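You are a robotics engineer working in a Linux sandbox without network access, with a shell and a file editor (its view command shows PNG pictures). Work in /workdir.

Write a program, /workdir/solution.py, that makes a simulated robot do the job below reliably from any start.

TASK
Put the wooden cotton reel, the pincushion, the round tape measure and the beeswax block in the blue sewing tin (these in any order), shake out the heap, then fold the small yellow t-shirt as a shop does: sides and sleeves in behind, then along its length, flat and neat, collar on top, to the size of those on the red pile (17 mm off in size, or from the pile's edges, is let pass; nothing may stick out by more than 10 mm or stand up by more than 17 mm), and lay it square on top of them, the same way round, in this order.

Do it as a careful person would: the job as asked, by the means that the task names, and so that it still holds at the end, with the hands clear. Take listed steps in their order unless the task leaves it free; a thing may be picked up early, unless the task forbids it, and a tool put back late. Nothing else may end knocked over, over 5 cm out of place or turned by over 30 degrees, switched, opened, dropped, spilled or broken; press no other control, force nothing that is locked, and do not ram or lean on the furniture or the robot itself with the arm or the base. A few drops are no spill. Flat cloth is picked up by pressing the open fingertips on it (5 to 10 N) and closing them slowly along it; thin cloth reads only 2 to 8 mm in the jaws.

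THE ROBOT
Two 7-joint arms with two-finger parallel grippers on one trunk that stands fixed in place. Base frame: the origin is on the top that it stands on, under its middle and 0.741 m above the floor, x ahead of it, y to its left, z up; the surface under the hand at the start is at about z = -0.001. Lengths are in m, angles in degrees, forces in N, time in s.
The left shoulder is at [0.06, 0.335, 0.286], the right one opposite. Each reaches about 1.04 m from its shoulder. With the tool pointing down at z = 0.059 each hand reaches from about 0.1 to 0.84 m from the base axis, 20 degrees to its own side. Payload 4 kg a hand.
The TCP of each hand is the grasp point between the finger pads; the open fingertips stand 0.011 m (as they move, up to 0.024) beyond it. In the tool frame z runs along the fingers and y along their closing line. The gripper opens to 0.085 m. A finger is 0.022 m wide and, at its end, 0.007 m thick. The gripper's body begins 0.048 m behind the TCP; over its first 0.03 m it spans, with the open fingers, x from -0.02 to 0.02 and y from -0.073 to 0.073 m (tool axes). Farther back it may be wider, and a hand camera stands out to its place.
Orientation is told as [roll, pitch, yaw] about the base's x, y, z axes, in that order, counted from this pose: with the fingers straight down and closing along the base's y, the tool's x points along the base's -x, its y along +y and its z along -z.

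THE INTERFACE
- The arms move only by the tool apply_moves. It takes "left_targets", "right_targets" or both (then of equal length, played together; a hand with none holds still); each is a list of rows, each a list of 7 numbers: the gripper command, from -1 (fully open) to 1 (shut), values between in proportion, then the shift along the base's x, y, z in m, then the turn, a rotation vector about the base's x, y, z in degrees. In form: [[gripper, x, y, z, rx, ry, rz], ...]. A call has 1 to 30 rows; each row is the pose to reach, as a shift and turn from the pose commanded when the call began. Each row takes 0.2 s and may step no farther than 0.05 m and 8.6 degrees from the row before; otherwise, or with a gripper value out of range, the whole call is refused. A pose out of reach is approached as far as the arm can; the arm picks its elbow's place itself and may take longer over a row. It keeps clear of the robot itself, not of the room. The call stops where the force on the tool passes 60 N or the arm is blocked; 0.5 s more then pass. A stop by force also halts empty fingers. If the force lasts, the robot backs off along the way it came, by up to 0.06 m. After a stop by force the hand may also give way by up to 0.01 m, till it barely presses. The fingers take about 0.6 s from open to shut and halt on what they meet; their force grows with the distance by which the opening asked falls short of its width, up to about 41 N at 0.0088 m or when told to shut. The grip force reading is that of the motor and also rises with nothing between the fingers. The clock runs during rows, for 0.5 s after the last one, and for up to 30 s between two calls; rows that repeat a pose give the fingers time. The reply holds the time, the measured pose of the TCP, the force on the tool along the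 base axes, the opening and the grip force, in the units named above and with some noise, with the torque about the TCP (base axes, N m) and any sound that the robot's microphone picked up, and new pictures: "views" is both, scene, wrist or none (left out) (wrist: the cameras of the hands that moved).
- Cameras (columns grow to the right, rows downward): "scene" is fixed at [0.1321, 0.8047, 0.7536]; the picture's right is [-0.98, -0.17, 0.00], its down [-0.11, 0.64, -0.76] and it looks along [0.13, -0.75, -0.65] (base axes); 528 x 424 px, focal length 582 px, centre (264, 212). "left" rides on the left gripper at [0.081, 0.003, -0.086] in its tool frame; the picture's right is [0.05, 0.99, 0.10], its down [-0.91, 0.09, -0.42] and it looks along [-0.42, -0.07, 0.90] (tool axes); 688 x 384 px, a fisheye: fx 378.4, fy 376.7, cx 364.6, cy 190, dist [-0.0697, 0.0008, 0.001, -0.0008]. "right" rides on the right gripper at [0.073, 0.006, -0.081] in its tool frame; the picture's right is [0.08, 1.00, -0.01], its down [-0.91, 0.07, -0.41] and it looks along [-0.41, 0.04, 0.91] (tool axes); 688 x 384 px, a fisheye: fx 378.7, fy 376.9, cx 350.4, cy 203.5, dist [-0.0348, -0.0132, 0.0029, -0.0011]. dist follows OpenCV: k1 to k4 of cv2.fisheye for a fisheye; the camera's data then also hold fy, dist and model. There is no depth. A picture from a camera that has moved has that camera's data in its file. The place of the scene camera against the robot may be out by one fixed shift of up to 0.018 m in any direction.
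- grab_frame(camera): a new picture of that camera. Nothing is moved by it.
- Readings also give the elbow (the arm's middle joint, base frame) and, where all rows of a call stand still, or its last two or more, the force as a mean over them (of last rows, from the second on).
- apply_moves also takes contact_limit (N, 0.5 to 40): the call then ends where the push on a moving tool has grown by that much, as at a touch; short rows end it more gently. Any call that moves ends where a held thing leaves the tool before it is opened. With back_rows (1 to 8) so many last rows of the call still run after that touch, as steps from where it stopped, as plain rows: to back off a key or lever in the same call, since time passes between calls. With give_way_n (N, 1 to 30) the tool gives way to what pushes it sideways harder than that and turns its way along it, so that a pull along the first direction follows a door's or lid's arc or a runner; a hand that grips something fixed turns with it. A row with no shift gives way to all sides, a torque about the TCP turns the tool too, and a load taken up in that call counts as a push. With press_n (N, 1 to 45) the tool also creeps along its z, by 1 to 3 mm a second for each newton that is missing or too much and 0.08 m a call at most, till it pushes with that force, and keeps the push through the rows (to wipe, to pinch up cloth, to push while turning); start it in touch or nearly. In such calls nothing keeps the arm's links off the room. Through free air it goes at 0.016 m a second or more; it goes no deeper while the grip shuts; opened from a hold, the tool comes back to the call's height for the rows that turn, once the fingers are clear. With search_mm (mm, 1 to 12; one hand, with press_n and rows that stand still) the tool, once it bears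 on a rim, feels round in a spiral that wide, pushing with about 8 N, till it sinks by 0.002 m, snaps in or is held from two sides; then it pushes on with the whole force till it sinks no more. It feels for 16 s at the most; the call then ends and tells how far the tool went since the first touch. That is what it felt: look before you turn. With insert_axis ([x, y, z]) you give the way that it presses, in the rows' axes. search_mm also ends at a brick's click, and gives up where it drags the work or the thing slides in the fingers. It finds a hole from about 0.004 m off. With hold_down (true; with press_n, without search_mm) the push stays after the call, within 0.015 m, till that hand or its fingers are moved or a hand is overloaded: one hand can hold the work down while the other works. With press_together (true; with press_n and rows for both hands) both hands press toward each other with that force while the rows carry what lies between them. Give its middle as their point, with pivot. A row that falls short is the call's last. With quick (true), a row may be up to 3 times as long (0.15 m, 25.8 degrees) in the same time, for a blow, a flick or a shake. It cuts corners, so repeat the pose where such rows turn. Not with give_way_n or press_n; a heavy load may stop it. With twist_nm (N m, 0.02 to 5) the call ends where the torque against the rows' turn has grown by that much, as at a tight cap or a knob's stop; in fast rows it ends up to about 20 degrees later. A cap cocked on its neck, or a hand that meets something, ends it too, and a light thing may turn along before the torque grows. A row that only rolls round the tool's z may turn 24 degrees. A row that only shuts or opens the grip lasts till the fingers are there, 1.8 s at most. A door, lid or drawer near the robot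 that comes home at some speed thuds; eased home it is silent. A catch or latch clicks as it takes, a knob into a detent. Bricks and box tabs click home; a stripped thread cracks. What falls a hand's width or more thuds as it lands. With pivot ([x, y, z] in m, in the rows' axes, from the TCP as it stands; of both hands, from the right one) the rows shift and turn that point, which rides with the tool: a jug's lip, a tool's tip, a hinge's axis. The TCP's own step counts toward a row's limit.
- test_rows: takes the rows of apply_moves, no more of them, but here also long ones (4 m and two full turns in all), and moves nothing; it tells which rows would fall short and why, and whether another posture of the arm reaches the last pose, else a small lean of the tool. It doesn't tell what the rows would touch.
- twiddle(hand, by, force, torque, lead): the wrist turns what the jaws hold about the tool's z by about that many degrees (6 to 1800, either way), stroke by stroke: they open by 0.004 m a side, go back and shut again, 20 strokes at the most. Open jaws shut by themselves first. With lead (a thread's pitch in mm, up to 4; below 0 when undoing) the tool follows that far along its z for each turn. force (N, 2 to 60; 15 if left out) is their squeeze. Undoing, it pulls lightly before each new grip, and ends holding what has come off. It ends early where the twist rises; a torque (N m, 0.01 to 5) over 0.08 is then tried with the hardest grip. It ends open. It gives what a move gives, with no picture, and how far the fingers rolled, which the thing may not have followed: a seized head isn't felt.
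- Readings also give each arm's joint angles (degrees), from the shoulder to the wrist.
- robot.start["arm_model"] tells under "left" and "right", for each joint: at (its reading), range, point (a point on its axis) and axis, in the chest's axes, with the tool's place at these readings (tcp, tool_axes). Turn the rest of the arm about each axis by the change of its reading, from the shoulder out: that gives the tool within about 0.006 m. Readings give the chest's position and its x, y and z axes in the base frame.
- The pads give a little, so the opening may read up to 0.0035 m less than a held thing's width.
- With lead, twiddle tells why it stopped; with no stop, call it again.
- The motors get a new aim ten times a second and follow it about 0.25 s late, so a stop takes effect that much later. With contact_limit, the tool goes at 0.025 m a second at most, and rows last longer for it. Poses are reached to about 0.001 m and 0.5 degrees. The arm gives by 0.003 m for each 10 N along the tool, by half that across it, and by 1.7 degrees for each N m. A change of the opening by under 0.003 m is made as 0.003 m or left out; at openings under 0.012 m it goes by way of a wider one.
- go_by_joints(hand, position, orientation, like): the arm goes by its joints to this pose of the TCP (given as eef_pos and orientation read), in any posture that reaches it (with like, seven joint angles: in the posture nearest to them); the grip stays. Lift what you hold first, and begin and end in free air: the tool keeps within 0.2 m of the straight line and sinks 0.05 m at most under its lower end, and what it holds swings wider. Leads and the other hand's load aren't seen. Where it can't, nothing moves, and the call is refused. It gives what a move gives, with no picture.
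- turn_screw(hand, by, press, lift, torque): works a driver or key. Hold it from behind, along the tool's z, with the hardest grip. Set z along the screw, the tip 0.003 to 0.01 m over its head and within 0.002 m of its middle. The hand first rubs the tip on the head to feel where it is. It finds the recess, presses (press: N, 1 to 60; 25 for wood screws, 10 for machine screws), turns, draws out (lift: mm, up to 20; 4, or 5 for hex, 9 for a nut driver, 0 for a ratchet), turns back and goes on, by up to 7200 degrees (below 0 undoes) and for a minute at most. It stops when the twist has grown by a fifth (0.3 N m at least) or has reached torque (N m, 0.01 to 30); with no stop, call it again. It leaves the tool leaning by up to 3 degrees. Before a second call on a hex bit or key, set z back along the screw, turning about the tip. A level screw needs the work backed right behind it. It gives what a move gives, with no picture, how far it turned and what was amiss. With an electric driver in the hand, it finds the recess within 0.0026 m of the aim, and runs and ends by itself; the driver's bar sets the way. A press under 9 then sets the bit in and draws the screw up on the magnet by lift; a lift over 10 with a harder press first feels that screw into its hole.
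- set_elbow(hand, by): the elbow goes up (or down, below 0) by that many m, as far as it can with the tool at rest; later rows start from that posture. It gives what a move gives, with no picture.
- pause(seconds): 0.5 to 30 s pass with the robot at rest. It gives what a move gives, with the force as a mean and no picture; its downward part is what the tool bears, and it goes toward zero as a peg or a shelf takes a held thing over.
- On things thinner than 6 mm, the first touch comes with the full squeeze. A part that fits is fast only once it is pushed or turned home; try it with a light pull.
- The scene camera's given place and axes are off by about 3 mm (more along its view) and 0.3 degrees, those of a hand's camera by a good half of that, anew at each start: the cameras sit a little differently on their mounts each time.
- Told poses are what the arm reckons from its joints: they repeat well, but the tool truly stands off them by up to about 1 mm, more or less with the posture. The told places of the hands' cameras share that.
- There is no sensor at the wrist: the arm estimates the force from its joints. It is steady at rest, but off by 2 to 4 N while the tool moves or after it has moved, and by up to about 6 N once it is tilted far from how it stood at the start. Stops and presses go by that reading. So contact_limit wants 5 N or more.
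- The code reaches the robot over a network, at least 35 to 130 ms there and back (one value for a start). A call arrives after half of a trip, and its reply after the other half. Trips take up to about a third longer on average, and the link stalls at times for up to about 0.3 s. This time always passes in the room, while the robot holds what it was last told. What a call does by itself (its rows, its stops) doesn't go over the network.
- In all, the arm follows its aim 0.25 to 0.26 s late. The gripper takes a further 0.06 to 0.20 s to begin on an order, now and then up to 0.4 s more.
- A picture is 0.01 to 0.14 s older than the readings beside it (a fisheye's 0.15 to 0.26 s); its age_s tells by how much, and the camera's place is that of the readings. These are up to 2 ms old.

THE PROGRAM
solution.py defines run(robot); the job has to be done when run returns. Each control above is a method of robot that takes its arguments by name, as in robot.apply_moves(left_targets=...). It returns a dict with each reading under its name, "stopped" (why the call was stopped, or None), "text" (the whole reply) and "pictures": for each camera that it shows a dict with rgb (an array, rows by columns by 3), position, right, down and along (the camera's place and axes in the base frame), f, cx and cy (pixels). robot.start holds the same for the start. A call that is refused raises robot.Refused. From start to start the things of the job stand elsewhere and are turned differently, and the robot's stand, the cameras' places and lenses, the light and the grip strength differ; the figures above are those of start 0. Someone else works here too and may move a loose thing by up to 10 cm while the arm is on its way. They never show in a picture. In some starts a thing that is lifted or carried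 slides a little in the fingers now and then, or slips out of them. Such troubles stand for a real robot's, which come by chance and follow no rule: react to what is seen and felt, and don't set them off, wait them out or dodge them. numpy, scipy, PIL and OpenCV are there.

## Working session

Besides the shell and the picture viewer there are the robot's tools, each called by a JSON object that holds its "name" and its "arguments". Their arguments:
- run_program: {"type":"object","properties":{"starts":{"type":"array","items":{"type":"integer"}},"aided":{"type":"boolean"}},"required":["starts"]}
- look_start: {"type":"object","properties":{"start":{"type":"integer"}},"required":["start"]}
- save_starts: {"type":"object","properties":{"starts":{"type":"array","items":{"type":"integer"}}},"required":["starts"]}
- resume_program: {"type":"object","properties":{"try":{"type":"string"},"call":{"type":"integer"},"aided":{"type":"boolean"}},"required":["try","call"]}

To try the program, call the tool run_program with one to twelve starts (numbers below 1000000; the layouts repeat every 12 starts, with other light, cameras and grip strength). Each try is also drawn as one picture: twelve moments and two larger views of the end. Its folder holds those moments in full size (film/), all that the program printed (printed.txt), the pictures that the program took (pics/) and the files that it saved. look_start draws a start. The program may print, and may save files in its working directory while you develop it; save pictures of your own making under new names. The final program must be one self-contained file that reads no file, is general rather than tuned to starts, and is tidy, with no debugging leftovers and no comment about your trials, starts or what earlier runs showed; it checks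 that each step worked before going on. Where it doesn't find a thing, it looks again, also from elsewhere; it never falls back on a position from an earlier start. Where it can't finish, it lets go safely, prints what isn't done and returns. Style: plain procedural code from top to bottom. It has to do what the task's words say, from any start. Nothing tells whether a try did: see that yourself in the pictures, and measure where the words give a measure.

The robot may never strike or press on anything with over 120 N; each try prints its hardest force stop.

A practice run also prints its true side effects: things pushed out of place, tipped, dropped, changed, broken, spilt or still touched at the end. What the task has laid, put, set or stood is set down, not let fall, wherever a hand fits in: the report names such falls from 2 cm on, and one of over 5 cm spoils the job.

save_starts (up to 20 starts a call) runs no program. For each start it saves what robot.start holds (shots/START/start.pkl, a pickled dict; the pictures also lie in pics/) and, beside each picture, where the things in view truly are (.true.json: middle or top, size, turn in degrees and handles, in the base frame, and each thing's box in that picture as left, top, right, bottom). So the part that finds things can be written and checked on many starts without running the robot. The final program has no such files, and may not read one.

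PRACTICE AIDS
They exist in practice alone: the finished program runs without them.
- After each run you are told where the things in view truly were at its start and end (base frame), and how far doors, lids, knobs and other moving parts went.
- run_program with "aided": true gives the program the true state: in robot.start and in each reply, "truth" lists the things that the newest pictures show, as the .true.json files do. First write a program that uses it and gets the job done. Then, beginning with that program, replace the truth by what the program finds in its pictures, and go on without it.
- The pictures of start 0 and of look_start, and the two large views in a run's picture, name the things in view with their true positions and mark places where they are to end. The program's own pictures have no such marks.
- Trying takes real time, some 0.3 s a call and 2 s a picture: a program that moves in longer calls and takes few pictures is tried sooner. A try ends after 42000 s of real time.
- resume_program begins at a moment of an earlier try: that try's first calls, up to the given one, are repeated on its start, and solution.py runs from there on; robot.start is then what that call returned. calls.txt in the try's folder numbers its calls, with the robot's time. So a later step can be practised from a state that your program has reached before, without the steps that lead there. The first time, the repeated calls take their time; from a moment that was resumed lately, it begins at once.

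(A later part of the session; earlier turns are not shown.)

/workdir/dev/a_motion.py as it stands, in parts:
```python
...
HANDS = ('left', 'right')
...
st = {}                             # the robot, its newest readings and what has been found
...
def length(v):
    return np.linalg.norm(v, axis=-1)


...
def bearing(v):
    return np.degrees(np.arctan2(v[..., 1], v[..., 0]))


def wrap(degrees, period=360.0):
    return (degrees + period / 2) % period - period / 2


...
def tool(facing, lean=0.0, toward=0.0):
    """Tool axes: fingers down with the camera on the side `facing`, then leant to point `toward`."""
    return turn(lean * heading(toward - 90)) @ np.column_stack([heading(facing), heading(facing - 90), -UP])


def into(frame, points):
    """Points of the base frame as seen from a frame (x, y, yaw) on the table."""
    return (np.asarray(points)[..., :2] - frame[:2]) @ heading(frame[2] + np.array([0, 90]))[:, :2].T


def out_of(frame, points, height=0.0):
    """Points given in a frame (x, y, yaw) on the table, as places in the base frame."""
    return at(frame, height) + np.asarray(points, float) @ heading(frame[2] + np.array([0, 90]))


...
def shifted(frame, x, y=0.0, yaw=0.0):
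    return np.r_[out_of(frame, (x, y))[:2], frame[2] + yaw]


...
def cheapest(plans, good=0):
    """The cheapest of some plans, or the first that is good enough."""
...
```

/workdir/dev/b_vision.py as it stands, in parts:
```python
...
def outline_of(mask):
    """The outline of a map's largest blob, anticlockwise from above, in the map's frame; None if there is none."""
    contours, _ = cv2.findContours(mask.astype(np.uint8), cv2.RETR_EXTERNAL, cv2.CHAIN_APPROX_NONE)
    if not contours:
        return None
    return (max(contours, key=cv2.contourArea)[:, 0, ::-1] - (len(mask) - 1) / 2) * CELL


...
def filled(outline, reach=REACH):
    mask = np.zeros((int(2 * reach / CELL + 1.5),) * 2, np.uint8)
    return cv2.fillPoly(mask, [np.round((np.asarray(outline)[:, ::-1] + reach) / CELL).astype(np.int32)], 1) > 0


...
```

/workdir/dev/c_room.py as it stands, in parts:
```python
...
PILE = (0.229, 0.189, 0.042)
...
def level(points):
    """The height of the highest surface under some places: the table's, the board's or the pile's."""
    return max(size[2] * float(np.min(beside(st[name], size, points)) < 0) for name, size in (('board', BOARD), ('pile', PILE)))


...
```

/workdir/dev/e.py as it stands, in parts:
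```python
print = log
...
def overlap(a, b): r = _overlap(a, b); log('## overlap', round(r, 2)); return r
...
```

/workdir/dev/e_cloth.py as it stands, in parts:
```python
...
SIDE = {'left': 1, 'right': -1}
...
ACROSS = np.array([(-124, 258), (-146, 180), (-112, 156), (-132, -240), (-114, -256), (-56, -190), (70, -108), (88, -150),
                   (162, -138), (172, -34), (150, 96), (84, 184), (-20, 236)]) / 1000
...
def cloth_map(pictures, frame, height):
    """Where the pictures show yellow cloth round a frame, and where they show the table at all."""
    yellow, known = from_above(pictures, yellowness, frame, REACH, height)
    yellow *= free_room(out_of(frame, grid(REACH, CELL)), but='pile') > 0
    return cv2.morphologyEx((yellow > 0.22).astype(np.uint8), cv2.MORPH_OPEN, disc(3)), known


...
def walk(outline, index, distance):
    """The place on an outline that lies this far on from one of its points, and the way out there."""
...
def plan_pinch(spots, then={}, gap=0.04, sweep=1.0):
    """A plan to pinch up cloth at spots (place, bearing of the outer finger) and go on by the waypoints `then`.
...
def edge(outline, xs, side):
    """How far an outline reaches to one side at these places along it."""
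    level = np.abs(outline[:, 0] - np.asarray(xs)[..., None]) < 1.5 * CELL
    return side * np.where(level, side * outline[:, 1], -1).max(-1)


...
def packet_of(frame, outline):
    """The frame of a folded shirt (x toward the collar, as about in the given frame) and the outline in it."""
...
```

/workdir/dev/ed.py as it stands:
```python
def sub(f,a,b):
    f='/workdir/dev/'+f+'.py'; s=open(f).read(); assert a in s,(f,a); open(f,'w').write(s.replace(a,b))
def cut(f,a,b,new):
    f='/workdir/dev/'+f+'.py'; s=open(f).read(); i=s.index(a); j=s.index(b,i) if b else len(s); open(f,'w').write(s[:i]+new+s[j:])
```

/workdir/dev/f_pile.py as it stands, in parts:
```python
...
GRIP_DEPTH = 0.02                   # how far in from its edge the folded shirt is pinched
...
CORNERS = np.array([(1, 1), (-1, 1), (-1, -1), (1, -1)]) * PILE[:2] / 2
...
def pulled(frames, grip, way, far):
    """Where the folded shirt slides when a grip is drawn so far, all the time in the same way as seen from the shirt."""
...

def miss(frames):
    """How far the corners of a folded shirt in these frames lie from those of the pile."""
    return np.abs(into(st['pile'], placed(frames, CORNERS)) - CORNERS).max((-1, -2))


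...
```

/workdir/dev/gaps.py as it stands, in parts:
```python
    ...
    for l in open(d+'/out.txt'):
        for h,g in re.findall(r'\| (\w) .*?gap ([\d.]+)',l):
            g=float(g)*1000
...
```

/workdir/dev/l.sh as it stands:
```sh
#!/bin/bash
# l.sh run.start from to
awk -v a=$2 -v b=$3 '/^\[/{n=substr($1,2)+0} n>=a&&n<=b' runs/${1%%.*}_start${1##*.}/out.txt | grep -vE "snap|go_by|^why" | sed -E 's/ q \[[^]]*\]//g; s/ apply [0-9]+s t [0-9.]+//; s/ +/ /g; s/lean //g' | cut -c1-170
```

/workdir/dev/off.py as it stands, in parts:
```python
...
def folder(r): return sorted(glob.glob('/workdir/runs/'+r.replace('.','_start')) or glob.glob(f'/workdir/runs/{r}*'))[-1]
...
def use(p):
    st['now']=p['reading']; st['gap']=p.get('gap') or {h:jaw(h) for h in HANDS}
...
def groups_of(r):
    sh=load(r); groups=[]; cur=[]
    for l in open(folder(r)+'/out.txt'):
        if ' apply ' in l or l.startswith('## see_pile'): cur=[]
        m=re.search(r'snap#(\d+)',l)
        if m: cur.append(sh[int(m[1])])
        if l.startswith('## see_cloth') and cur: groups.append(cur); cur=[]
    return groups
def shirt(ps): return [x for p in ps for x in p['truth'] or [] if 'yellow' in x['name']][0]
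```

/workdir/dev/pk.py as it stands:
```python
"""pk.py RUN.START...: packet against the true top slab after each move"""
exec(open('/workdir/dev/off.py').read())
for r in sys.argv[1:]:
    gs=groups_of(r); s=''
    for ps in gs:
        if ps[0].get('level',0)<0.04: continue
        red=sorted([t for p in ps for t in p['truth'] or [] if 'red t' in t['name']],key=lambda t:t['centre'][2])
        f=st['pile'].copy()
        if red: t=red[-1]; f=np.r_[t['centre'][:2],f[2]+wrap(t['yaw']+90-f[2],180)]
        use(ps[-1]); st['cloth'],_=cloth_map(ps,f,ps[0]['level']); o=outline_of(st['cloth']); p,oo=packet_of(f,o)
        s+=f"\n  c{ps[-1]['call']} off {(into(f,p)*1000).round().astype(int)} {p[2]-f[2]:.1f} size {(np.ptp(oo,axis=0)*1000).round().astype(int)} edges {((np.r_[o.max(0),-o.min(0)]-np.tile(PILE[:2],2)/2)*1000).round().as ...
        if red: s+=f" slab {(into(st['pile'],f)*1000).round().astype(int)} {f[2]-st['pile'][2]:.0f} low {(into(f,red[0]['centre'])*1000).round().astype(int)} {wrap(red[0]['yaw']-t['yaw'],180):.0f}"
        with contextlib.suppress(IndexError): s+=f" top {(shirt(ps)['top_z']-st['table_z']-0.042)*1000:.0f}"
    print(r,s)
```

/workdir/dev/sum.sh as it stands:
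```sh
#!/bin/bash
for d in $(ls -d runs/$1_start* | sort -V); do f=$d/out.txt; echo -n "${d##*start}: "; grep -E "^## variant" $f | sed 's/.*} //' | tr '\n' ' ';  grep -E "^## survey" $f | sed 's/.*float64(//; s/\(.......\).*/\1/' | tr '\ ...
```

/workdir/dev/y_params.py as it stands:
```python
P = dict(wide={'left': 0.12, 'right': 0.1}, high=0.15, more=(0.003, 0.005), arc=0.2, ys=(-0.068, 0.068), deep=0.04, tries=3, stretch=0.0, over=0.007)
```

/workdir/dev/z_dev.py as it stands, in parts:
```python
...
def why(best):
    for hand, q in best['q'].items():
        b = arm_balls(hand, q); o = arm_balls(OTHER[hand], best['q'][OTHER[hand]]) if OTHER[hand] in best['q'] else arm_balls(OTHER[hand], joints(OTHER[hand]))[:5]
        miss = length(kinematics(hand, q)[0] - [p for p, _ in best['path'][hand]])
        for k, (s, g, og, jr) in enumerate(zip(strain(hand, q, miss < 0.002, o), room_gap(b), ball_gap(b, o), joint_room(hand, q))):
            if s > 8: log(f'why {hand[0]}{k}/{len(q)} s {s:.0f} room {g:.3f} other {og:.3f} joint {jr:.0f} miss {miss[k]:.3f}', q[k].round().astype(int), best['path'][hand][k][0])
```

View /workdir/pics/a.png

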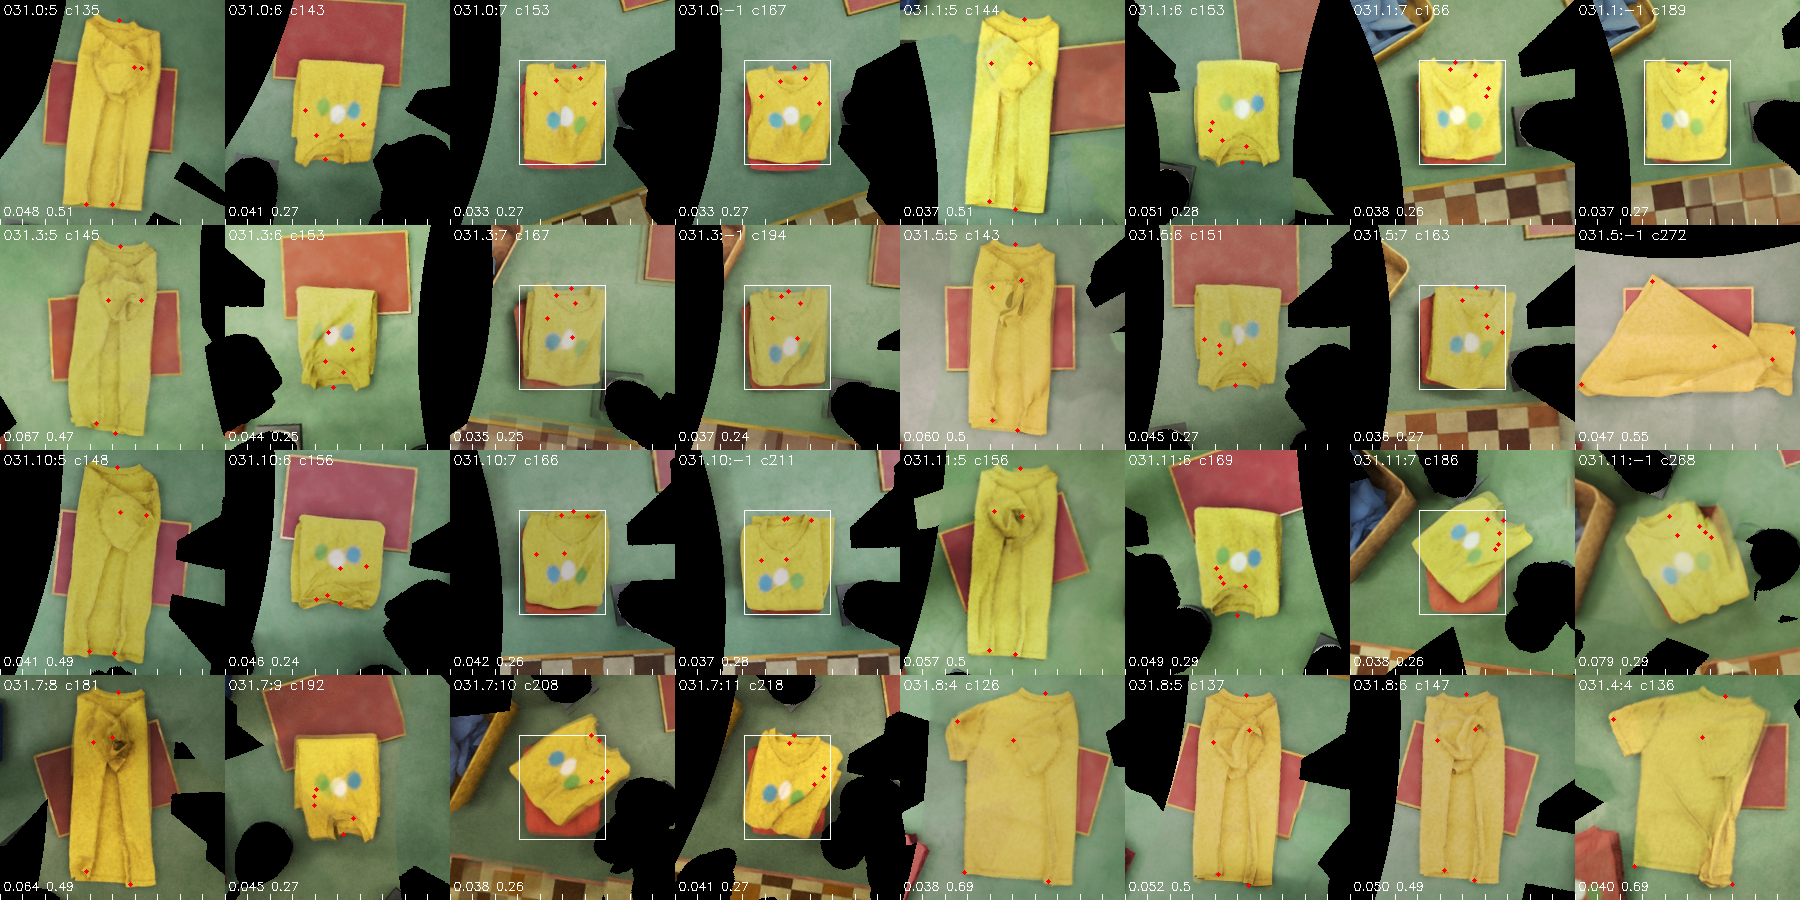

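```bash
cd /workdir && cat > /tmp/b.py <<'E'
exec(open('/workdir/dev/off.py').read())
for r in ['031.%d'%i for i in (0,1,2,3,4,5,7,8,9,10,11)]:
    gs=groups_of(r); st['boxes'].pop('tin',0)
    ps=gs[2]; use(ps[-1]); o=outline_of(cloth_map(ps,st['across'],0.008)[0]); cuff=(o @ [0.8, -0.6]).argmax()
    W=[walk(o,cuff,0.29+SIDE[h]*(0.072+P['wide'][h])) for h in HANDS]
    print(r,o[cuff],*[(str(p),round(bearing(d))) for p,d in W],'neck',into(st['across'],shirt(ps)['neck']))
o=outline_of(filled(ACROSS)); cuff=(o @ [0.8, -0.6]).argmax(); print(o[cuff],*[(str(p),round(bearing(d))) for p,d in [walk(o,cuff,0.29+SIDE[h]*(0.072+P['wide'][h])) for h in HANDS]])
E
python3 /tmp/b.py; grep "see_things" runs/031_start6/out.txt | tail -3; dev/l.sh 031.6 48 75; grep -c . runs/031_start8/out.txt; dev/l.sh 031.8 138 146;  dev/l.sh 031.0 144 152
```

```text
031.0 [ 0.176 -0.138] ('[-0.044  0.228]', 78) ('[ 0.177 -0.02 ]', 7) neck [0.116 0.125]
031.1 [ 0.164 -0.122] ('[-0.064  0.232]', 87) ('[ 0.164 -0.004]', 4) neck [0.099 0.137]
031.2 [ 0.184 -0.13 ] ('[-0.054  0.235]', 69) ('[ 0.172 -0.012]', 13) neck [0.104 0.132]
031.3 [ 0.18  -0.122] ('[-0.048  0.238]', 87) ('[ 0.176 -0.004]', 8) neck [0.11 0.14]
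031.4 [ 0.178 -0.116] ('[-0.058  0.251]', 79) ('[0.164 0.002]', 14) neck [0.098 0.144]
031.5 [ 0.184 -0.126] ('[-0.066  0.233]', 76) ('[ 0.169 -0.01 ]', 15) neck [0.103 0.132]
031.7 [ 0.188 -0.122] ('[-0.062  0.236]', 83) ('[ 0.172 -0.006]', 17) neck [0.093 0.13 ]
031.8 [ 0.188 -0.124] ('[-0.052  0.234]', 89) ('[ 0.175 -0.006]', 14) neck [0.106 0.137]
031.9 [ 0.174 -0.122] ('[-0.062  0.23 ]', 87) ('[ 0.169 -0.004]', 11) neck [0.099 0.136]
031.10 [ 0.19  -0.122] ('[-0.052  0.239]', 84) ('[ 0.175 -0.004]', 15) neck [0.103 0.132]
031.11 [ 0.174 -0.13 ] ('[-0.058  0.238]', 81) ('[ 0.163 -0.012]', 13) neck [0.098 0.13 ]
[ 0.162 -0.138] ('[-0.042  0.241]', 77) ('[ 0.17 -0.02]', 8)
## see_things call 120 [ 0.432  0.035  0.     0.469 -0.013  0.     0.489  0.069  0.     0.385  0.084 40.   ]
## see_things call 129 [ 0.432  0.034  0.     0.469 -0.014  0.     0.489  0.069  0.     0.386  0.084 38.041]
## see_things call 137 [ 0.432  0.033  0.     0.47  -0.014  0.     0.49   0.069  0.     0.385  0.084 40.   ]
[48] +2.5 | r [0.49 0.069 0.013] 0 gap 0.0315 F [-1.6, 0.1, 2.5]
[49] +1.2 | r [0.49 0.069 0.012] 0 gap 0.0465 F [-1.5, 0.2, 2.7]
[50] +2.2 | r [0.49 0.069 0.152] 0 gap 0.0465 F [-1.1, 0.3, 0.7]
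## see_things call 52 [ 0.433 0.034 0. 0.471 -0.015 0. 0.49 0.068 0. 0.386 0.083 40. ]
[57] +1.0 | l [0.385 0.083 0.065] 1 gap 0.0415 F [-0.1, 1.1, 1.2]
[58] +2.4 | l [0.386 0.084 0.029] 0 gap 0.0415 F [0.3, 0.7, -0.4]
 !! stopped in row 2 (left hand): the force on the tool changed by as much as was asked; the commanded pose now lies on the row's line, as far along as the tool got
[59] +0.7 | l [0.386 0.084 0.029] 0 gap 0.0415 F [0.2, 0.7, -0.3]
[60] +2.2 | l [0.386 0.084 0.168] 0 gap 0.0415 F [0.5, 0.6, -0.3]
## see_things call 62 [ 0.432 0.033 0. 0.468 -0.014 0. 0.489 0.069 0. 0.385 0.084 38.041]
[66] +1.0 | l [0.386 0.083 0.065] 0 gap 0.0415 F [0.3, 1.0, -0.2]
[67] +2.4 | l [0.386 0.083 0.03 ] 0 gap 0.0415 F [0.3, 1.5, 2.0]
 !! stopped in row 2 (left hand): the force on the tool changed by as much as was asked; the commanded pose now lies on the row's line, as far along as the tool got
[68] +0.8 | l [0.386 0.083 0.03 ] 0 gap 0.0415 F [0.5, 1.4, 1.5]
[69] +2.1 | l [0.386 0.083 0.168] 0 gap 0.0415 F [-0.9, -0.3, -0.6]
## see_things call 71 [ 0.432 0.034 0. 0.469 -0.013 0. 0.489 0.069 0. 0.385 0.084 38.041]
[74] +2.0 | l [0.386 0.084 0.067] 0 gap 0.0415 F [-0.7, 1.0, 0.2]
[75] +2.6 | l [0.386 0.082 0.029] 0 gap 0.0415 F [1.1, 0.8, 2.0]
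 !! stopped in row 2 (left hand): the force on the tool changed by as much as was asked; the commanded pose now lies on the row's line, as far along as the tool got
374
[140] +1.3 | l [0.628 0.023 0.012] 8 gap 0.0497 F [-0.9, 0.7, -2.0] | r [ 0.618 -0.114 0.012] 0 gap 0.0497 F [-0.2, 1.1, -0.4]
[141] +3.1 | l [0.606 0.023 0.005] 8 gap 0.0036 F [2.2, 1.2, 5.6] | r [ 0.596 -0.11 0.005] 0 gap 0.0081 F [2.4, 2.0, 6.0]
[142] +1.3 | l [0.589 0.03 0.061] 8 gap 0.0036 F [1.0, 1.9, -1.6] | r [ 0.576 -0.111 0.061] 0 gap 0.0 F [-1.1, 1.6, 0.3]
 !! stopped in row 4 (right hand): the held thing left the tool; the commanded pose is now the measured one
[143] +0.8 | l [0.588 0.03 0.05 ] 8 gap 0.0036 F [-0.1, 1.0, 2.4] | r [ 0.575 -0.111 0.05 ] 0 gap 0.0 F [-1.7, 1.7, 0.3]
[144] +1.2 | l [0.588 0.029 0.051] 8 gap 0.0348 F [2.2, 2.2, 1.5] | r [ 0.576 -0.111 0.051] 0 gap 0.0348 F [-1.9, 1.9, 0.4]
[145] +1.6 | l [0.588 0.03 0.171] 8 gap 0.0348 F [1.0, 0.6, -1.6] | r [ 0.576 -0.111 0.172] 0 gap 0.0348 F [-1.1, 2.6, 1.0]
## see_pile call 145 [ 0.078 0.526 351.719]
## best_route call 145 None
[147] +1.2 | l [0.357 0.19 0.022] 0 gap 0.0403 F [-0.6, 1.1, 1.7]
[148] +2.6 | l [0.339 0.187 0.015] 0 gap 0.0037 F [-0.1, 1.5, 6.3]
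[149] +6.6 | l [0.4 0.506 0.031] 0 gap 0.0033 F [-0.4, 1.0, 1.0]
[150] +5.0 | l [-0.022 0.542 0.048] 16 gap 0.0033 F [1.6, 0.4, 4.6]
[151] +3.5 | l [-0.056 0.545 0.148] 8 gap 0.0252 F [0.1, -0.5, 0.3]
```

```bash
cd /workdir && for r in 030_start{2,3,5,6,8,10} 031_start{0,1,3,5,7,8,10,11}; do echo -n "$r "; grep -E "^## survey" runs/$r/out.txt | sed 's/.*float64(//; s/\(.......\).*/\1/' | tr '\n' ' '; awk '/^## see_pile/{n++} n>=2' runs/$r/out.txt | awk '/^## see_packet/{exit} /apply/{a=b; b=$0} END{print a}' | sed -E 's/ q \[[^]]*\]//g; s/ apply [0-9]+s t [0-9.]+//; s/ +/ /g'; done; python3 dev/pk.py 031.5
```

```text
030_start2 -0.0085 [169] +3.8 | l [0.04 0.554 0.04 ] lean 16 gap 0.0017 F [2.7, -1.0, 0.8]
030_start3 -0.0067 [164] +5.4 | l [0.103 0.493 0.044] lean 25 gap 0.0031 F [1.3, 1.0, 7.8]
030_start5 -0.0006 [155] +5.8 | l [0.074 0.529 0.046] lean 16 gap 0.004 F [1.7, -0.3, 3.8]
030_start6 -0.0087 [175] +5.4 | l [0.081 0.501 0.04 ] lean 25 gap 0.002 F [2.0, 1.7, 3.2]
030_start8 0.00069 [161] +4.0 | r [0.193 0.384 0.049] lean 8 gap 0.0016 F [0.3, 1.5, 0.7]
030_start10 -0.0041 [165] +4.6 | l [0.086 0.524 0.044] lean 16 gap 0.0031 F [3.2, -0.2, 4.5]
031_start0 -0.0003 [150] +5.0 | l [-0.022 0.542 0.048] lean 16 gap 0.0033 F [1.6, 0.4, 4.6]
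031_start1 -0.0089 [163] +4.0 | l [0.016 0.546 0.039] lean 16 gap 0.0019 F [3.4, 2.2, 5.1]
031_start3 -0.0064 [162] +5.0 | l [0.109 0.495 0.044] lean 25 gap 0.0031 F [2.2, 1.7, 7.4]
031_start5 -0.0006 [160] +5.8 | l [0.08 0.525 0.049] lean 25 gap 0.0036 F [3.4, -2.7, 7.4]
031_start7 -0.0057 [202] +4.6 | r [-0.164 0.17 0.045] lean 7 gap 0.0031 F [6.2, 2.9, 5.7]
031_start8 0.00069 [254] +4.2 | r [0.205 0.38 0.049] lean 8 gap 0.0029 F [-0.9, 3.8, 2.8]
031_start10 -0.0040 [163] +6.2 | l [0.105 0.521 0.045] lean 25 gap 0.0031 F [1.8, -3.3, 6.8]
031_start11 -0.0056 [181] +4.2 | r [-0.136 0.2 0.042] lean 1 gap 0.0036 F [2.7, -0.1, 2.5]
031.5 
  c163 off [  0 -21] -5.4 size [232 183] edges [  2 -16   4  24] slab [1 2] -1 low [ 2 -8] -1 top 36
  c172 off [  5 -14] -4.0 size [230 193] edges [ 5 -8 -3 18] slab [1 2] -1 low [ 2 -8] -1 top 34
  c181 off [  0 -17] -2.5 size [232 196] edges [ -3 -14   4  20] slab [1 2] -1 low [ 2 -8] -1 top 34
  c190 off [  0 -16] -2.1 size [233 199] edges [ -1 -10   4  20] slab [1 2] -1 low [ 2 -8] -1 top 34
  c197 off [  3 -14] -1.6 size [235 198] edges [ 2 -8  2 18] slab [1 2] -1 low [ 2 -8] -1 top 34
  c206 off [ -1 -13] -2.6 size [231 200] edges [-3 -8  4 18] slab [1 2] -1 low [ 2 -8] -1 top 34
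  c215 off [ -3 -12] -1.7 size [230 207] edges [-5 -3  4 20] slab [1 2] -1 low [ 2 -8] -1 top 34
  c222 off [  2 -10] -0.8 size [233 208] edges [ 2 -1  2 20] slab [1 2] -1 low [ 2 -8] -1 top 36
```

```bash
cd /workdir && python3 dev/sc.py 0.22 1.4 c5 031.11:7,8,9,12,14 031.7:10,11,12,14,17 031.5:6,7,8,9,14
```

```text
(no output)
```

View /workdir/pics/a.png

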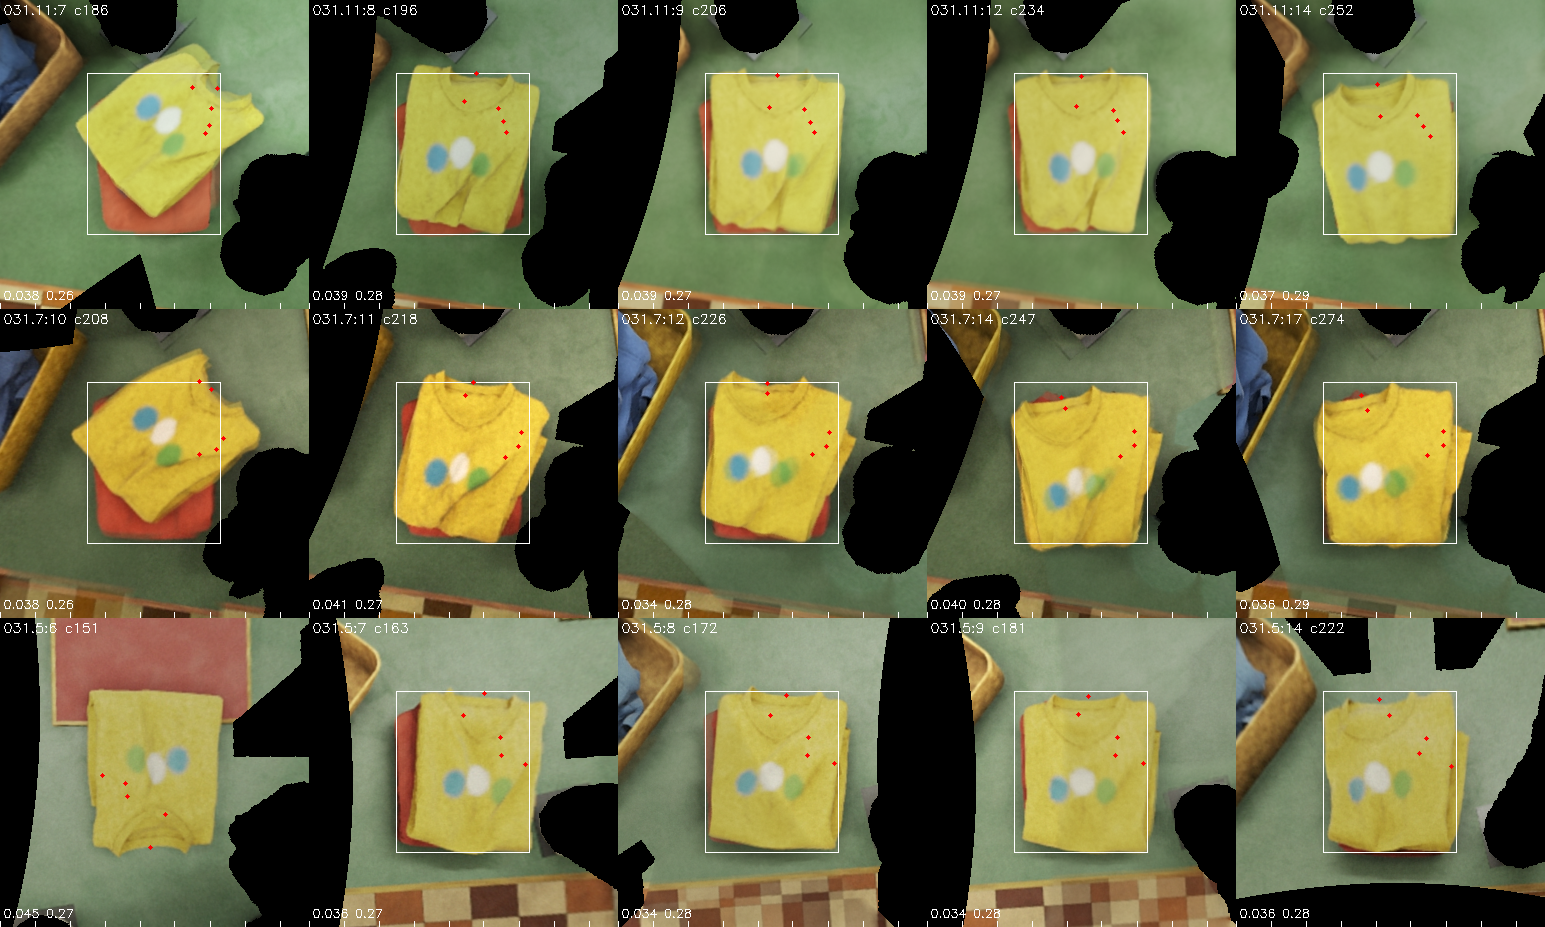

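```bash
cd /workdir && python3 - <<'E'
exec(open('dev/ed.py').read())
sub('f_pile',"def miss(frames):",'''def plan_hanging(packet, outline):
    """A plan to take the folded shirt by both corners of its fold, carry it hanging and lay it down along the pile."""
    pile = np.r_[st['pile'][:2], packet[2] + wrap(st['pile'][2] - packet[2])]
    fold, base = GRIP_DEPTH - np.ptp(outline[:, 0]) / 2, level(packet)
    stations = [(packet, -0.04, base + 0.12, 60), (packet, 0.04, base + 0.23, 72), (pile, 0.105, PILE[2] + 0.235, 72),
                (pile, 0.095, PILE[2] + 0.2, 72), (pile, 0.01, PILE[2] + 0.13, 60), (pile, fold + 0.01, PILE[2] + 0.04, 46),
                (pile, fold, PILE[2] + 0.016, 35), (pile, fold - 0.035, PILE[2] + 0.024, 35), (pile, fold - 0.035, PILE[2] + 0.12, 46)]

    def by(ys):
        return plan_pinch({hand: (out_of(packet, (edge(outline[:, ::-1], y, -1) + GRIP_DEPTH, y), 0.004), packet[2] + 180) for hand, y in zip(HANDS, ys)},
                          {hand: [(out_of(frame, (x, 1.04 * y), height), tool(frame[2] + 270), slack) for frame, x, height, slack in stations]
                           for hand, y in zip(HANDS, ys)}, 2 * GRIP_DEPTH)

    return dict(cheapest(map(by, ((0.065, -0.065), (-0.065, 0.065))), 60), frames=pile[None], grips=pile[None, :2])


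def miss(frames):''')
E
cat > /tmp/b.py <<'E'
exec(open('/workdir/dev/off.py').read())
r,k=sys.argv[1],int(sys.argv[2])
gs=groups_of(r); R=st['route']; use(gs[k][-1]); O=outline_of(filled(CORNERS))
for f in list(R[[-1,-3,-6,-9,-12,-15]])+[shifted(R[-1],-0.05),shifted(R[-1],-0.09,0,-10)]:
    b=plan_hanging(f,O); print(r,into(st['pile'],f),round(wrap(f[2]-st['pile'][2])),round(b['cost']))
    if f[0]==R[-1,0] or b['cost']<1000: why(b)
E
export OMP_NUM_THREADS=1; python3 /tmp/b.py 031.11 7 > /tmp/o1 & python3 /tmp/b.py 031.7 10 > /tmp/o2; wait; cut -c1-140 /tmp/o1 /tmp/o2
```

```text
031.11 [ 0.044 -0.02 ] -49 84
why l2/18 s 9 room 0.011 other 0.005 joint 5 miss 0.000 [142  26  -1 140 -24  28 156] [-0.137  0.267  0.04 ]
031.11 [ 0.069 -0.048] -49 2118
031.11 [ 0.106 -0.09 ] -49 4226
031.11 [ 0.143 -0.132] -49 5234
031.11 [ 0.18  -0.174] -49 6251
031.11 [ 0.217 -0.216] -49 5176
031.11 [0.011 0.018] -49 79
031.11 [-0.016  0.048] -59 57
031.7 [ 0.044 -0.02 ] -49 79
why r14/18 s 1007 room 0.003 other 0.005 joint 29 miss 0.000 [137  32  20 116  -6  31  23] [-0.121  0.034  0.052]
031.7 [ 0.068 -0.048] -49 4116
031.7 [ 0.104 -0.089] -49 2160
031.7 [ 0.139 -0.131] -49 4368
031.7 [ 0.175 -0.172] -49 4319
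031.7 [ 0.21  -0.214] -49 5224
031.7 [0.012 0.018] -49 59
031.7 [-0.014  0.048] -59 1080
```

```bash
cd /workdir && dev/l.sh 031.4 124 140; grep choose_place runs/031_start4/out.txt; grep -c "held thing left" runs/031_start*/out.txt | tr '\n' ' '; python3 dev/sc.py 0.3 1.1 c5 031.4:3,4 031.5:-6,-5,-4,-3,-2 031.8:7,8,9
```

```text
## see_cloth call 124 
## overlap 0.96
## spread call 124 
[128] +1.5 | l [ 0.203 -0.521 0.002] 35 gap 0.0403 F [0.2, -0.4, -0.5] | r [ 0.517 -0.646 0.002] 16 gap 0.0403 F [-0.2, 0.9, -1.1]
[129] +2.6 | l [ 0.221 -0.529 0.003] 36 gap 0.0031 F [-1.7, 1.4, 8.3] | r [ 0.523 -0.63 -0.001] 16 gap 0.0025 F [-0.5, -2.1, 6.8]
[130] +5.4 | l [ 0.235 -0.423 0.007] 31 gap 0.0019 F [0.3, 0.7, 6.4] | r [ 0.543 -0.367 0.016] 22 gap 0.0019 F [-1.6, 0.2, 1.0]
[131] +3.2 | l [ 0.232 -0.391 0.104] 30 gap 0.0251 F [0.7, -0.7, -2.1] | r [ 0.546 -0.341 0.121] 22 gap 0.0251 F [1.7, 0.6, -0.7]
## see_cloth call 136 
Starting again with the shirt: a side is not folded in straight
## see_cloth call 140 
## overlap 0.46
## overlap 0.4
## overlap 0.66
cost 3041 spread
goal {'left': (array([59.52 , 73.141, 0. , 13.518, -0.182, 85.314, 1.68 ]), array([ 0.549, -0.505, 0.136]))} [array([54.1, 27.2, -0.4, 71.5, -9.5, 71.2, 38.6]), array([ -
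Starting again with the shirt: the arms do not reach
## choose_place call 71 (array([0.625, 0.295]), np.float64(0.0), array([ 0.067, -0.01 ]))
runs/031_start0/out.txt:0 runs/031_start1/out.txt:0 runs/031_start10/out.txt:0 runs/031_start11/out.txt:0 runs/031_start2/out.txt:0 runs/031_start3/out.txt:0 runs/031_start4/out.txt:0 runs/031_start5/out.txt:0 runs/031_start6/out.txt:0 runs/031_start7/out.txt:0 runs/031_start8/out.txt:1 runs/031_start9/out.txt:0 
```

View /workdir/pics/a.png

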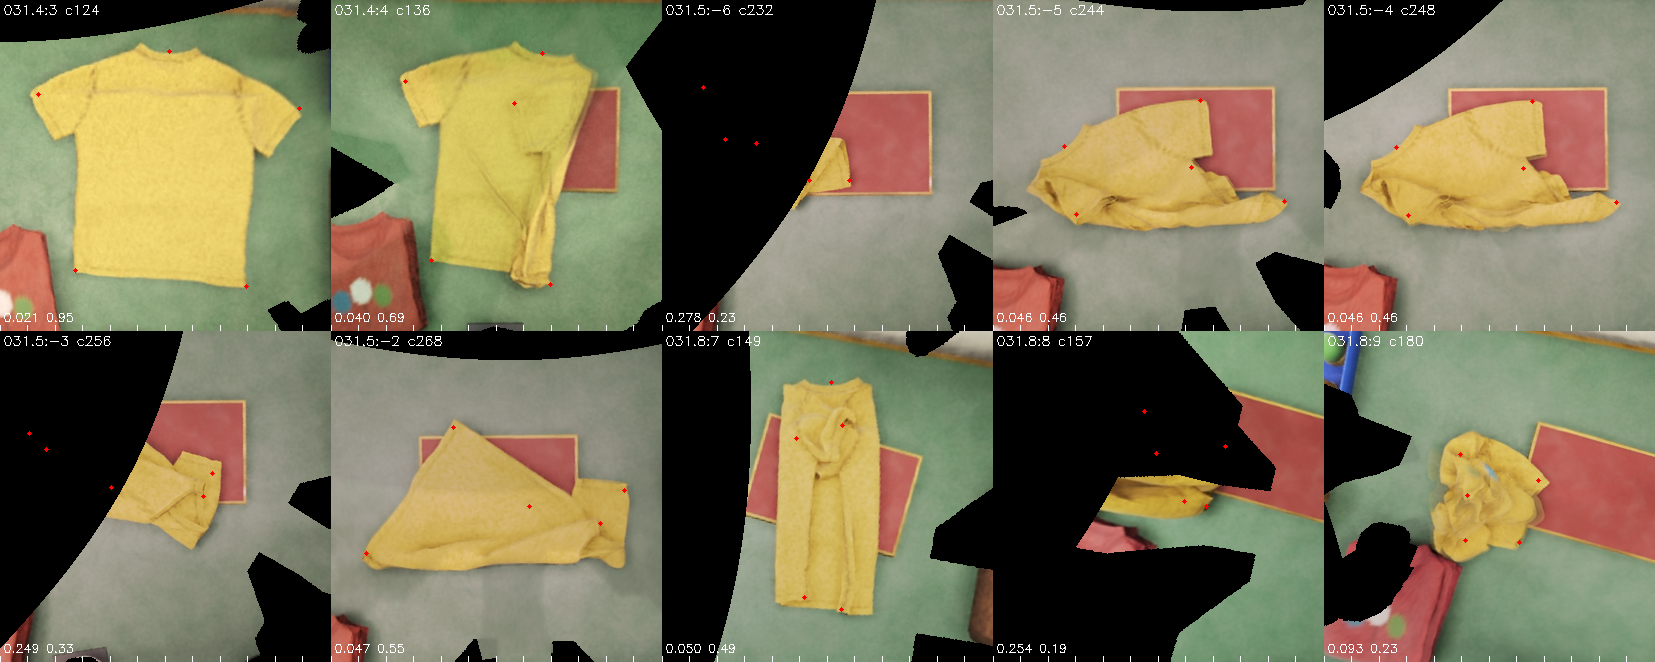

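```bash
cd /workdir && python3 dev/res.py 031.0 031.1 031.3 031.8 031.10 031.7
```

```text
031.0 extent [-0.115 -0.092] [0.11  0.095] H med/90/max [0.024 0.032 0.066] [np.float64(0.033)]
031.1 extent [-0.111 -0.094] [0.121 0.095] H med/90/max [0.022 0.028 0.05 ] [np.float64(0.037)]
031.3 extent [-0.109 -0.091] [0.11  0.088] H med/90/max [0.026 0.036 0.062] [np.float64(0.037)]
031.8 extent [-0.116 -0.103] [0.106 0.11 ] H med/90/max [0.022 0.032 0.04 ] [np.float64(0.034)]
031.10 extent [-0.109 -0.107] [0.106 0.104] H med/90/max [0.028 0.034 0.066] [np.float64(0.037)]
031.7 extent [-0.121 -0.119] [0.121 0.107] H med/90/max [0.016 0.026 0.044] [np.float64(0.036)]
```

View /workdir/pics/a.png

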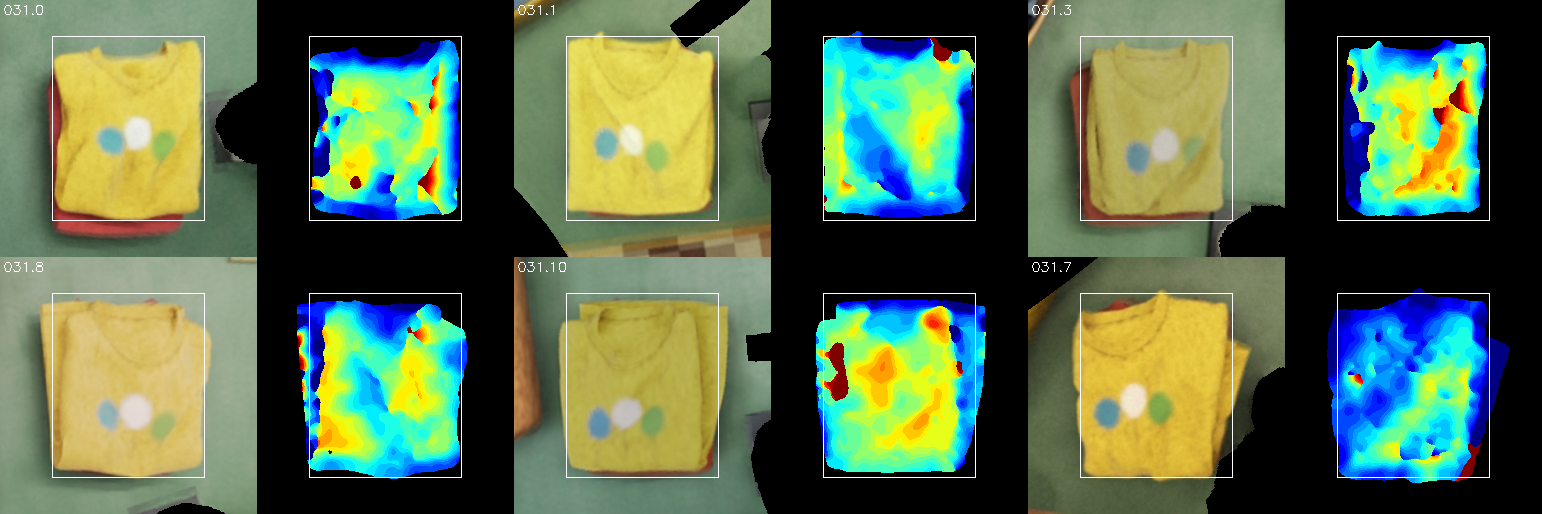

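```bash
cd /workdir && cat > /tmp/b.py <<'E'
exec(open('/workdir/dev/off.py').read())
def slide(f,a,b,S):
    g=into(f,a); n=40
    for k in range(n):
        f=pulled(f,g,np.array(bearing(b-a)-f[2]),np.array(length(b-a)/n))
    return f
for r in sys.argv[1:]:
    gs=groups_of(r); L={int(l[1:l.index(']')]):l for l in open(folder(r)+'/out.txt') if ' apply ' in l}; prev=None
    for ps in gs:
        if ps[0].get('level',0)<0.04: continue
        use(ps[-1]); o=outline_of(cloth_map(ps,st['pile'],ps[0]['level'])[0]); W=out_of(st['pile'],o)
        fs=[np.r_[W.mean(0)[:2],st['pile'][2]+y] for y in range(-60,31,10)]; f=max(fs,key=lambda f:overlap(into(f,W),CORNERS)); f,_=packet_of(f,into(f,W))
        if prev is not None:
            cs=[c for c in L if prev[1]<c<ps[-1]['call'] and float(re.search(r'gap ([\d.]+)',L[c])[1])<0.015]
            a,b=[np.array(re.search(r'\| . \[([^\]]*)\]',L[c])[1].split(),float)[:2] for c in (cs[0],cs[-1])]
            g=into(prev[0],a); d=into(prev[0],b)-g; rel=lambda f:np.r_[into(prev[0],f)*1000,f[2]-prev[0][2]].round().astype(int)
            if g[0]<-0.083: print(r,(g*1000).round().astype(int),(d*1000).round().astype(int),'got',rel(f),*[rel(slide(prev[0],a,b,S)) for S in (0.064,0.08,0.1)])
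        prev=(f,ps[-1]['call'])
E
python3 /tmp/b.py 031.{11,7,0,1,3,5,8,10} 030.{3,8}
```

```text
031.11 [-89  72] [ -62 -101] got [-38 -12  38] [-15 -26  45] [-15 -26  45] [-15 -26  45]
031.11 [-95  69] [-22 -25] got [-3 -3  4] [-5 -6 13] [-5 -6 13] [-5 -6 13]
031.11 [-95  69] [ -7 -10] got [ 5  0 -1] [-1 -2  5] [-1 -2  5] [-1 -2  5]
031.11 [-100   35] [-13 -13] got [-1 -2  0] [-4 -4  7] [-4 -4  7] [-4 -4  7]
031.11 [-101   35] [-12 -12] got [-14  -3  10] [-3 -4  7] [-3 -4  7] [-3 -4  7]
031.7 [-94  71] [ -61 -103] got [-27 -17  32] [-15 -25  45] [-15 -25  45] [-15 -25  45]
031.7 [-101   70] [-15 -21] got [-2  2  2] [-3 -5 10] [-3 -5 10] [-3 -5 10]
031.7 [-98  69] [-27 -35] got [-15  -8  13] [-6 -8 16] [-6 -8 16] [-6 -8 16]
031.1 [-89 -73] [-14   6] got [ 0  0 -1] [-4  2 -6] [-4  2 -6] [-4  2 -6]
031.1 [-95 -39] [-14  15] got [-3  1 -2] [-4  4 -8] [-4  4 -8] [-4  4 -8]
031.1 [-89 -71] [  1 -11] got [-2 -5  2] [ 0 -3  4] [ 0 -3  4] [ 0 -3  4]
031.3 [-89  33] [-15 -10] got [-2 -1  2] [-6 -4  7] [-6 -4  7] [-6 -4  7]
031.3 [-87  68] [-12   1] got [0 2 0] [-5  0  4] [-5  0  4] [-5  0  4]
031.3 [-88  33] [-10  -5] got [-5 -1  3] [-4 -2  5] [-4 -2  5] [-4 -2  5]
031.5 [-100   -1] [-4 11] got [-3  0 -1] [-1  4 -5] [-1  4 -5] [-1  4 -5]
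031.8 [-89 -40] [-9 12] got [-4 -1 -2] [-3  4 -6] [-3  4 -6] [-3  4 -6]
031.10 [-85  35] [-17 -13] got [-9 -5  7] [-6 -5  9] [-6 -5  9] [-6 -5  9]
031.10 [-85  69] [-1 19] got [-5 12 -5] [ 0  7 -7] [ 0  7 -7] [ 0  7 -7]
030.3 [-97 -39] [-12  12] got [-4 -1 -3] [-4  4 -7] [-4  4 -7] [-4  4 -7]
030.3 [-83 -68] [-7 -5] got [-4 -9  2] [-7 -5  0] [-7 -5  0] [-7 -5  0]
030.3 [-95 -39] [-12  11] got [-5  0 -2] [-4  3 -6] [-4  3 -6] [-4  3 -6]
030.8 [-98  -4] [-33   5] got [-23   4   1] [-30   4  -6] [-30   4  -6] [-30   4  -6]
030.8 [-93 -40] [-9 20] got [ 1  0 -1] [-3  6 -9] [-3  6 -9] [-3  6 -9]
030.8 [-94 -40] [-8 17] got [-1 -1 -2] [-2  5 -8] [-2  5 -8] [-2  5 -8]
```

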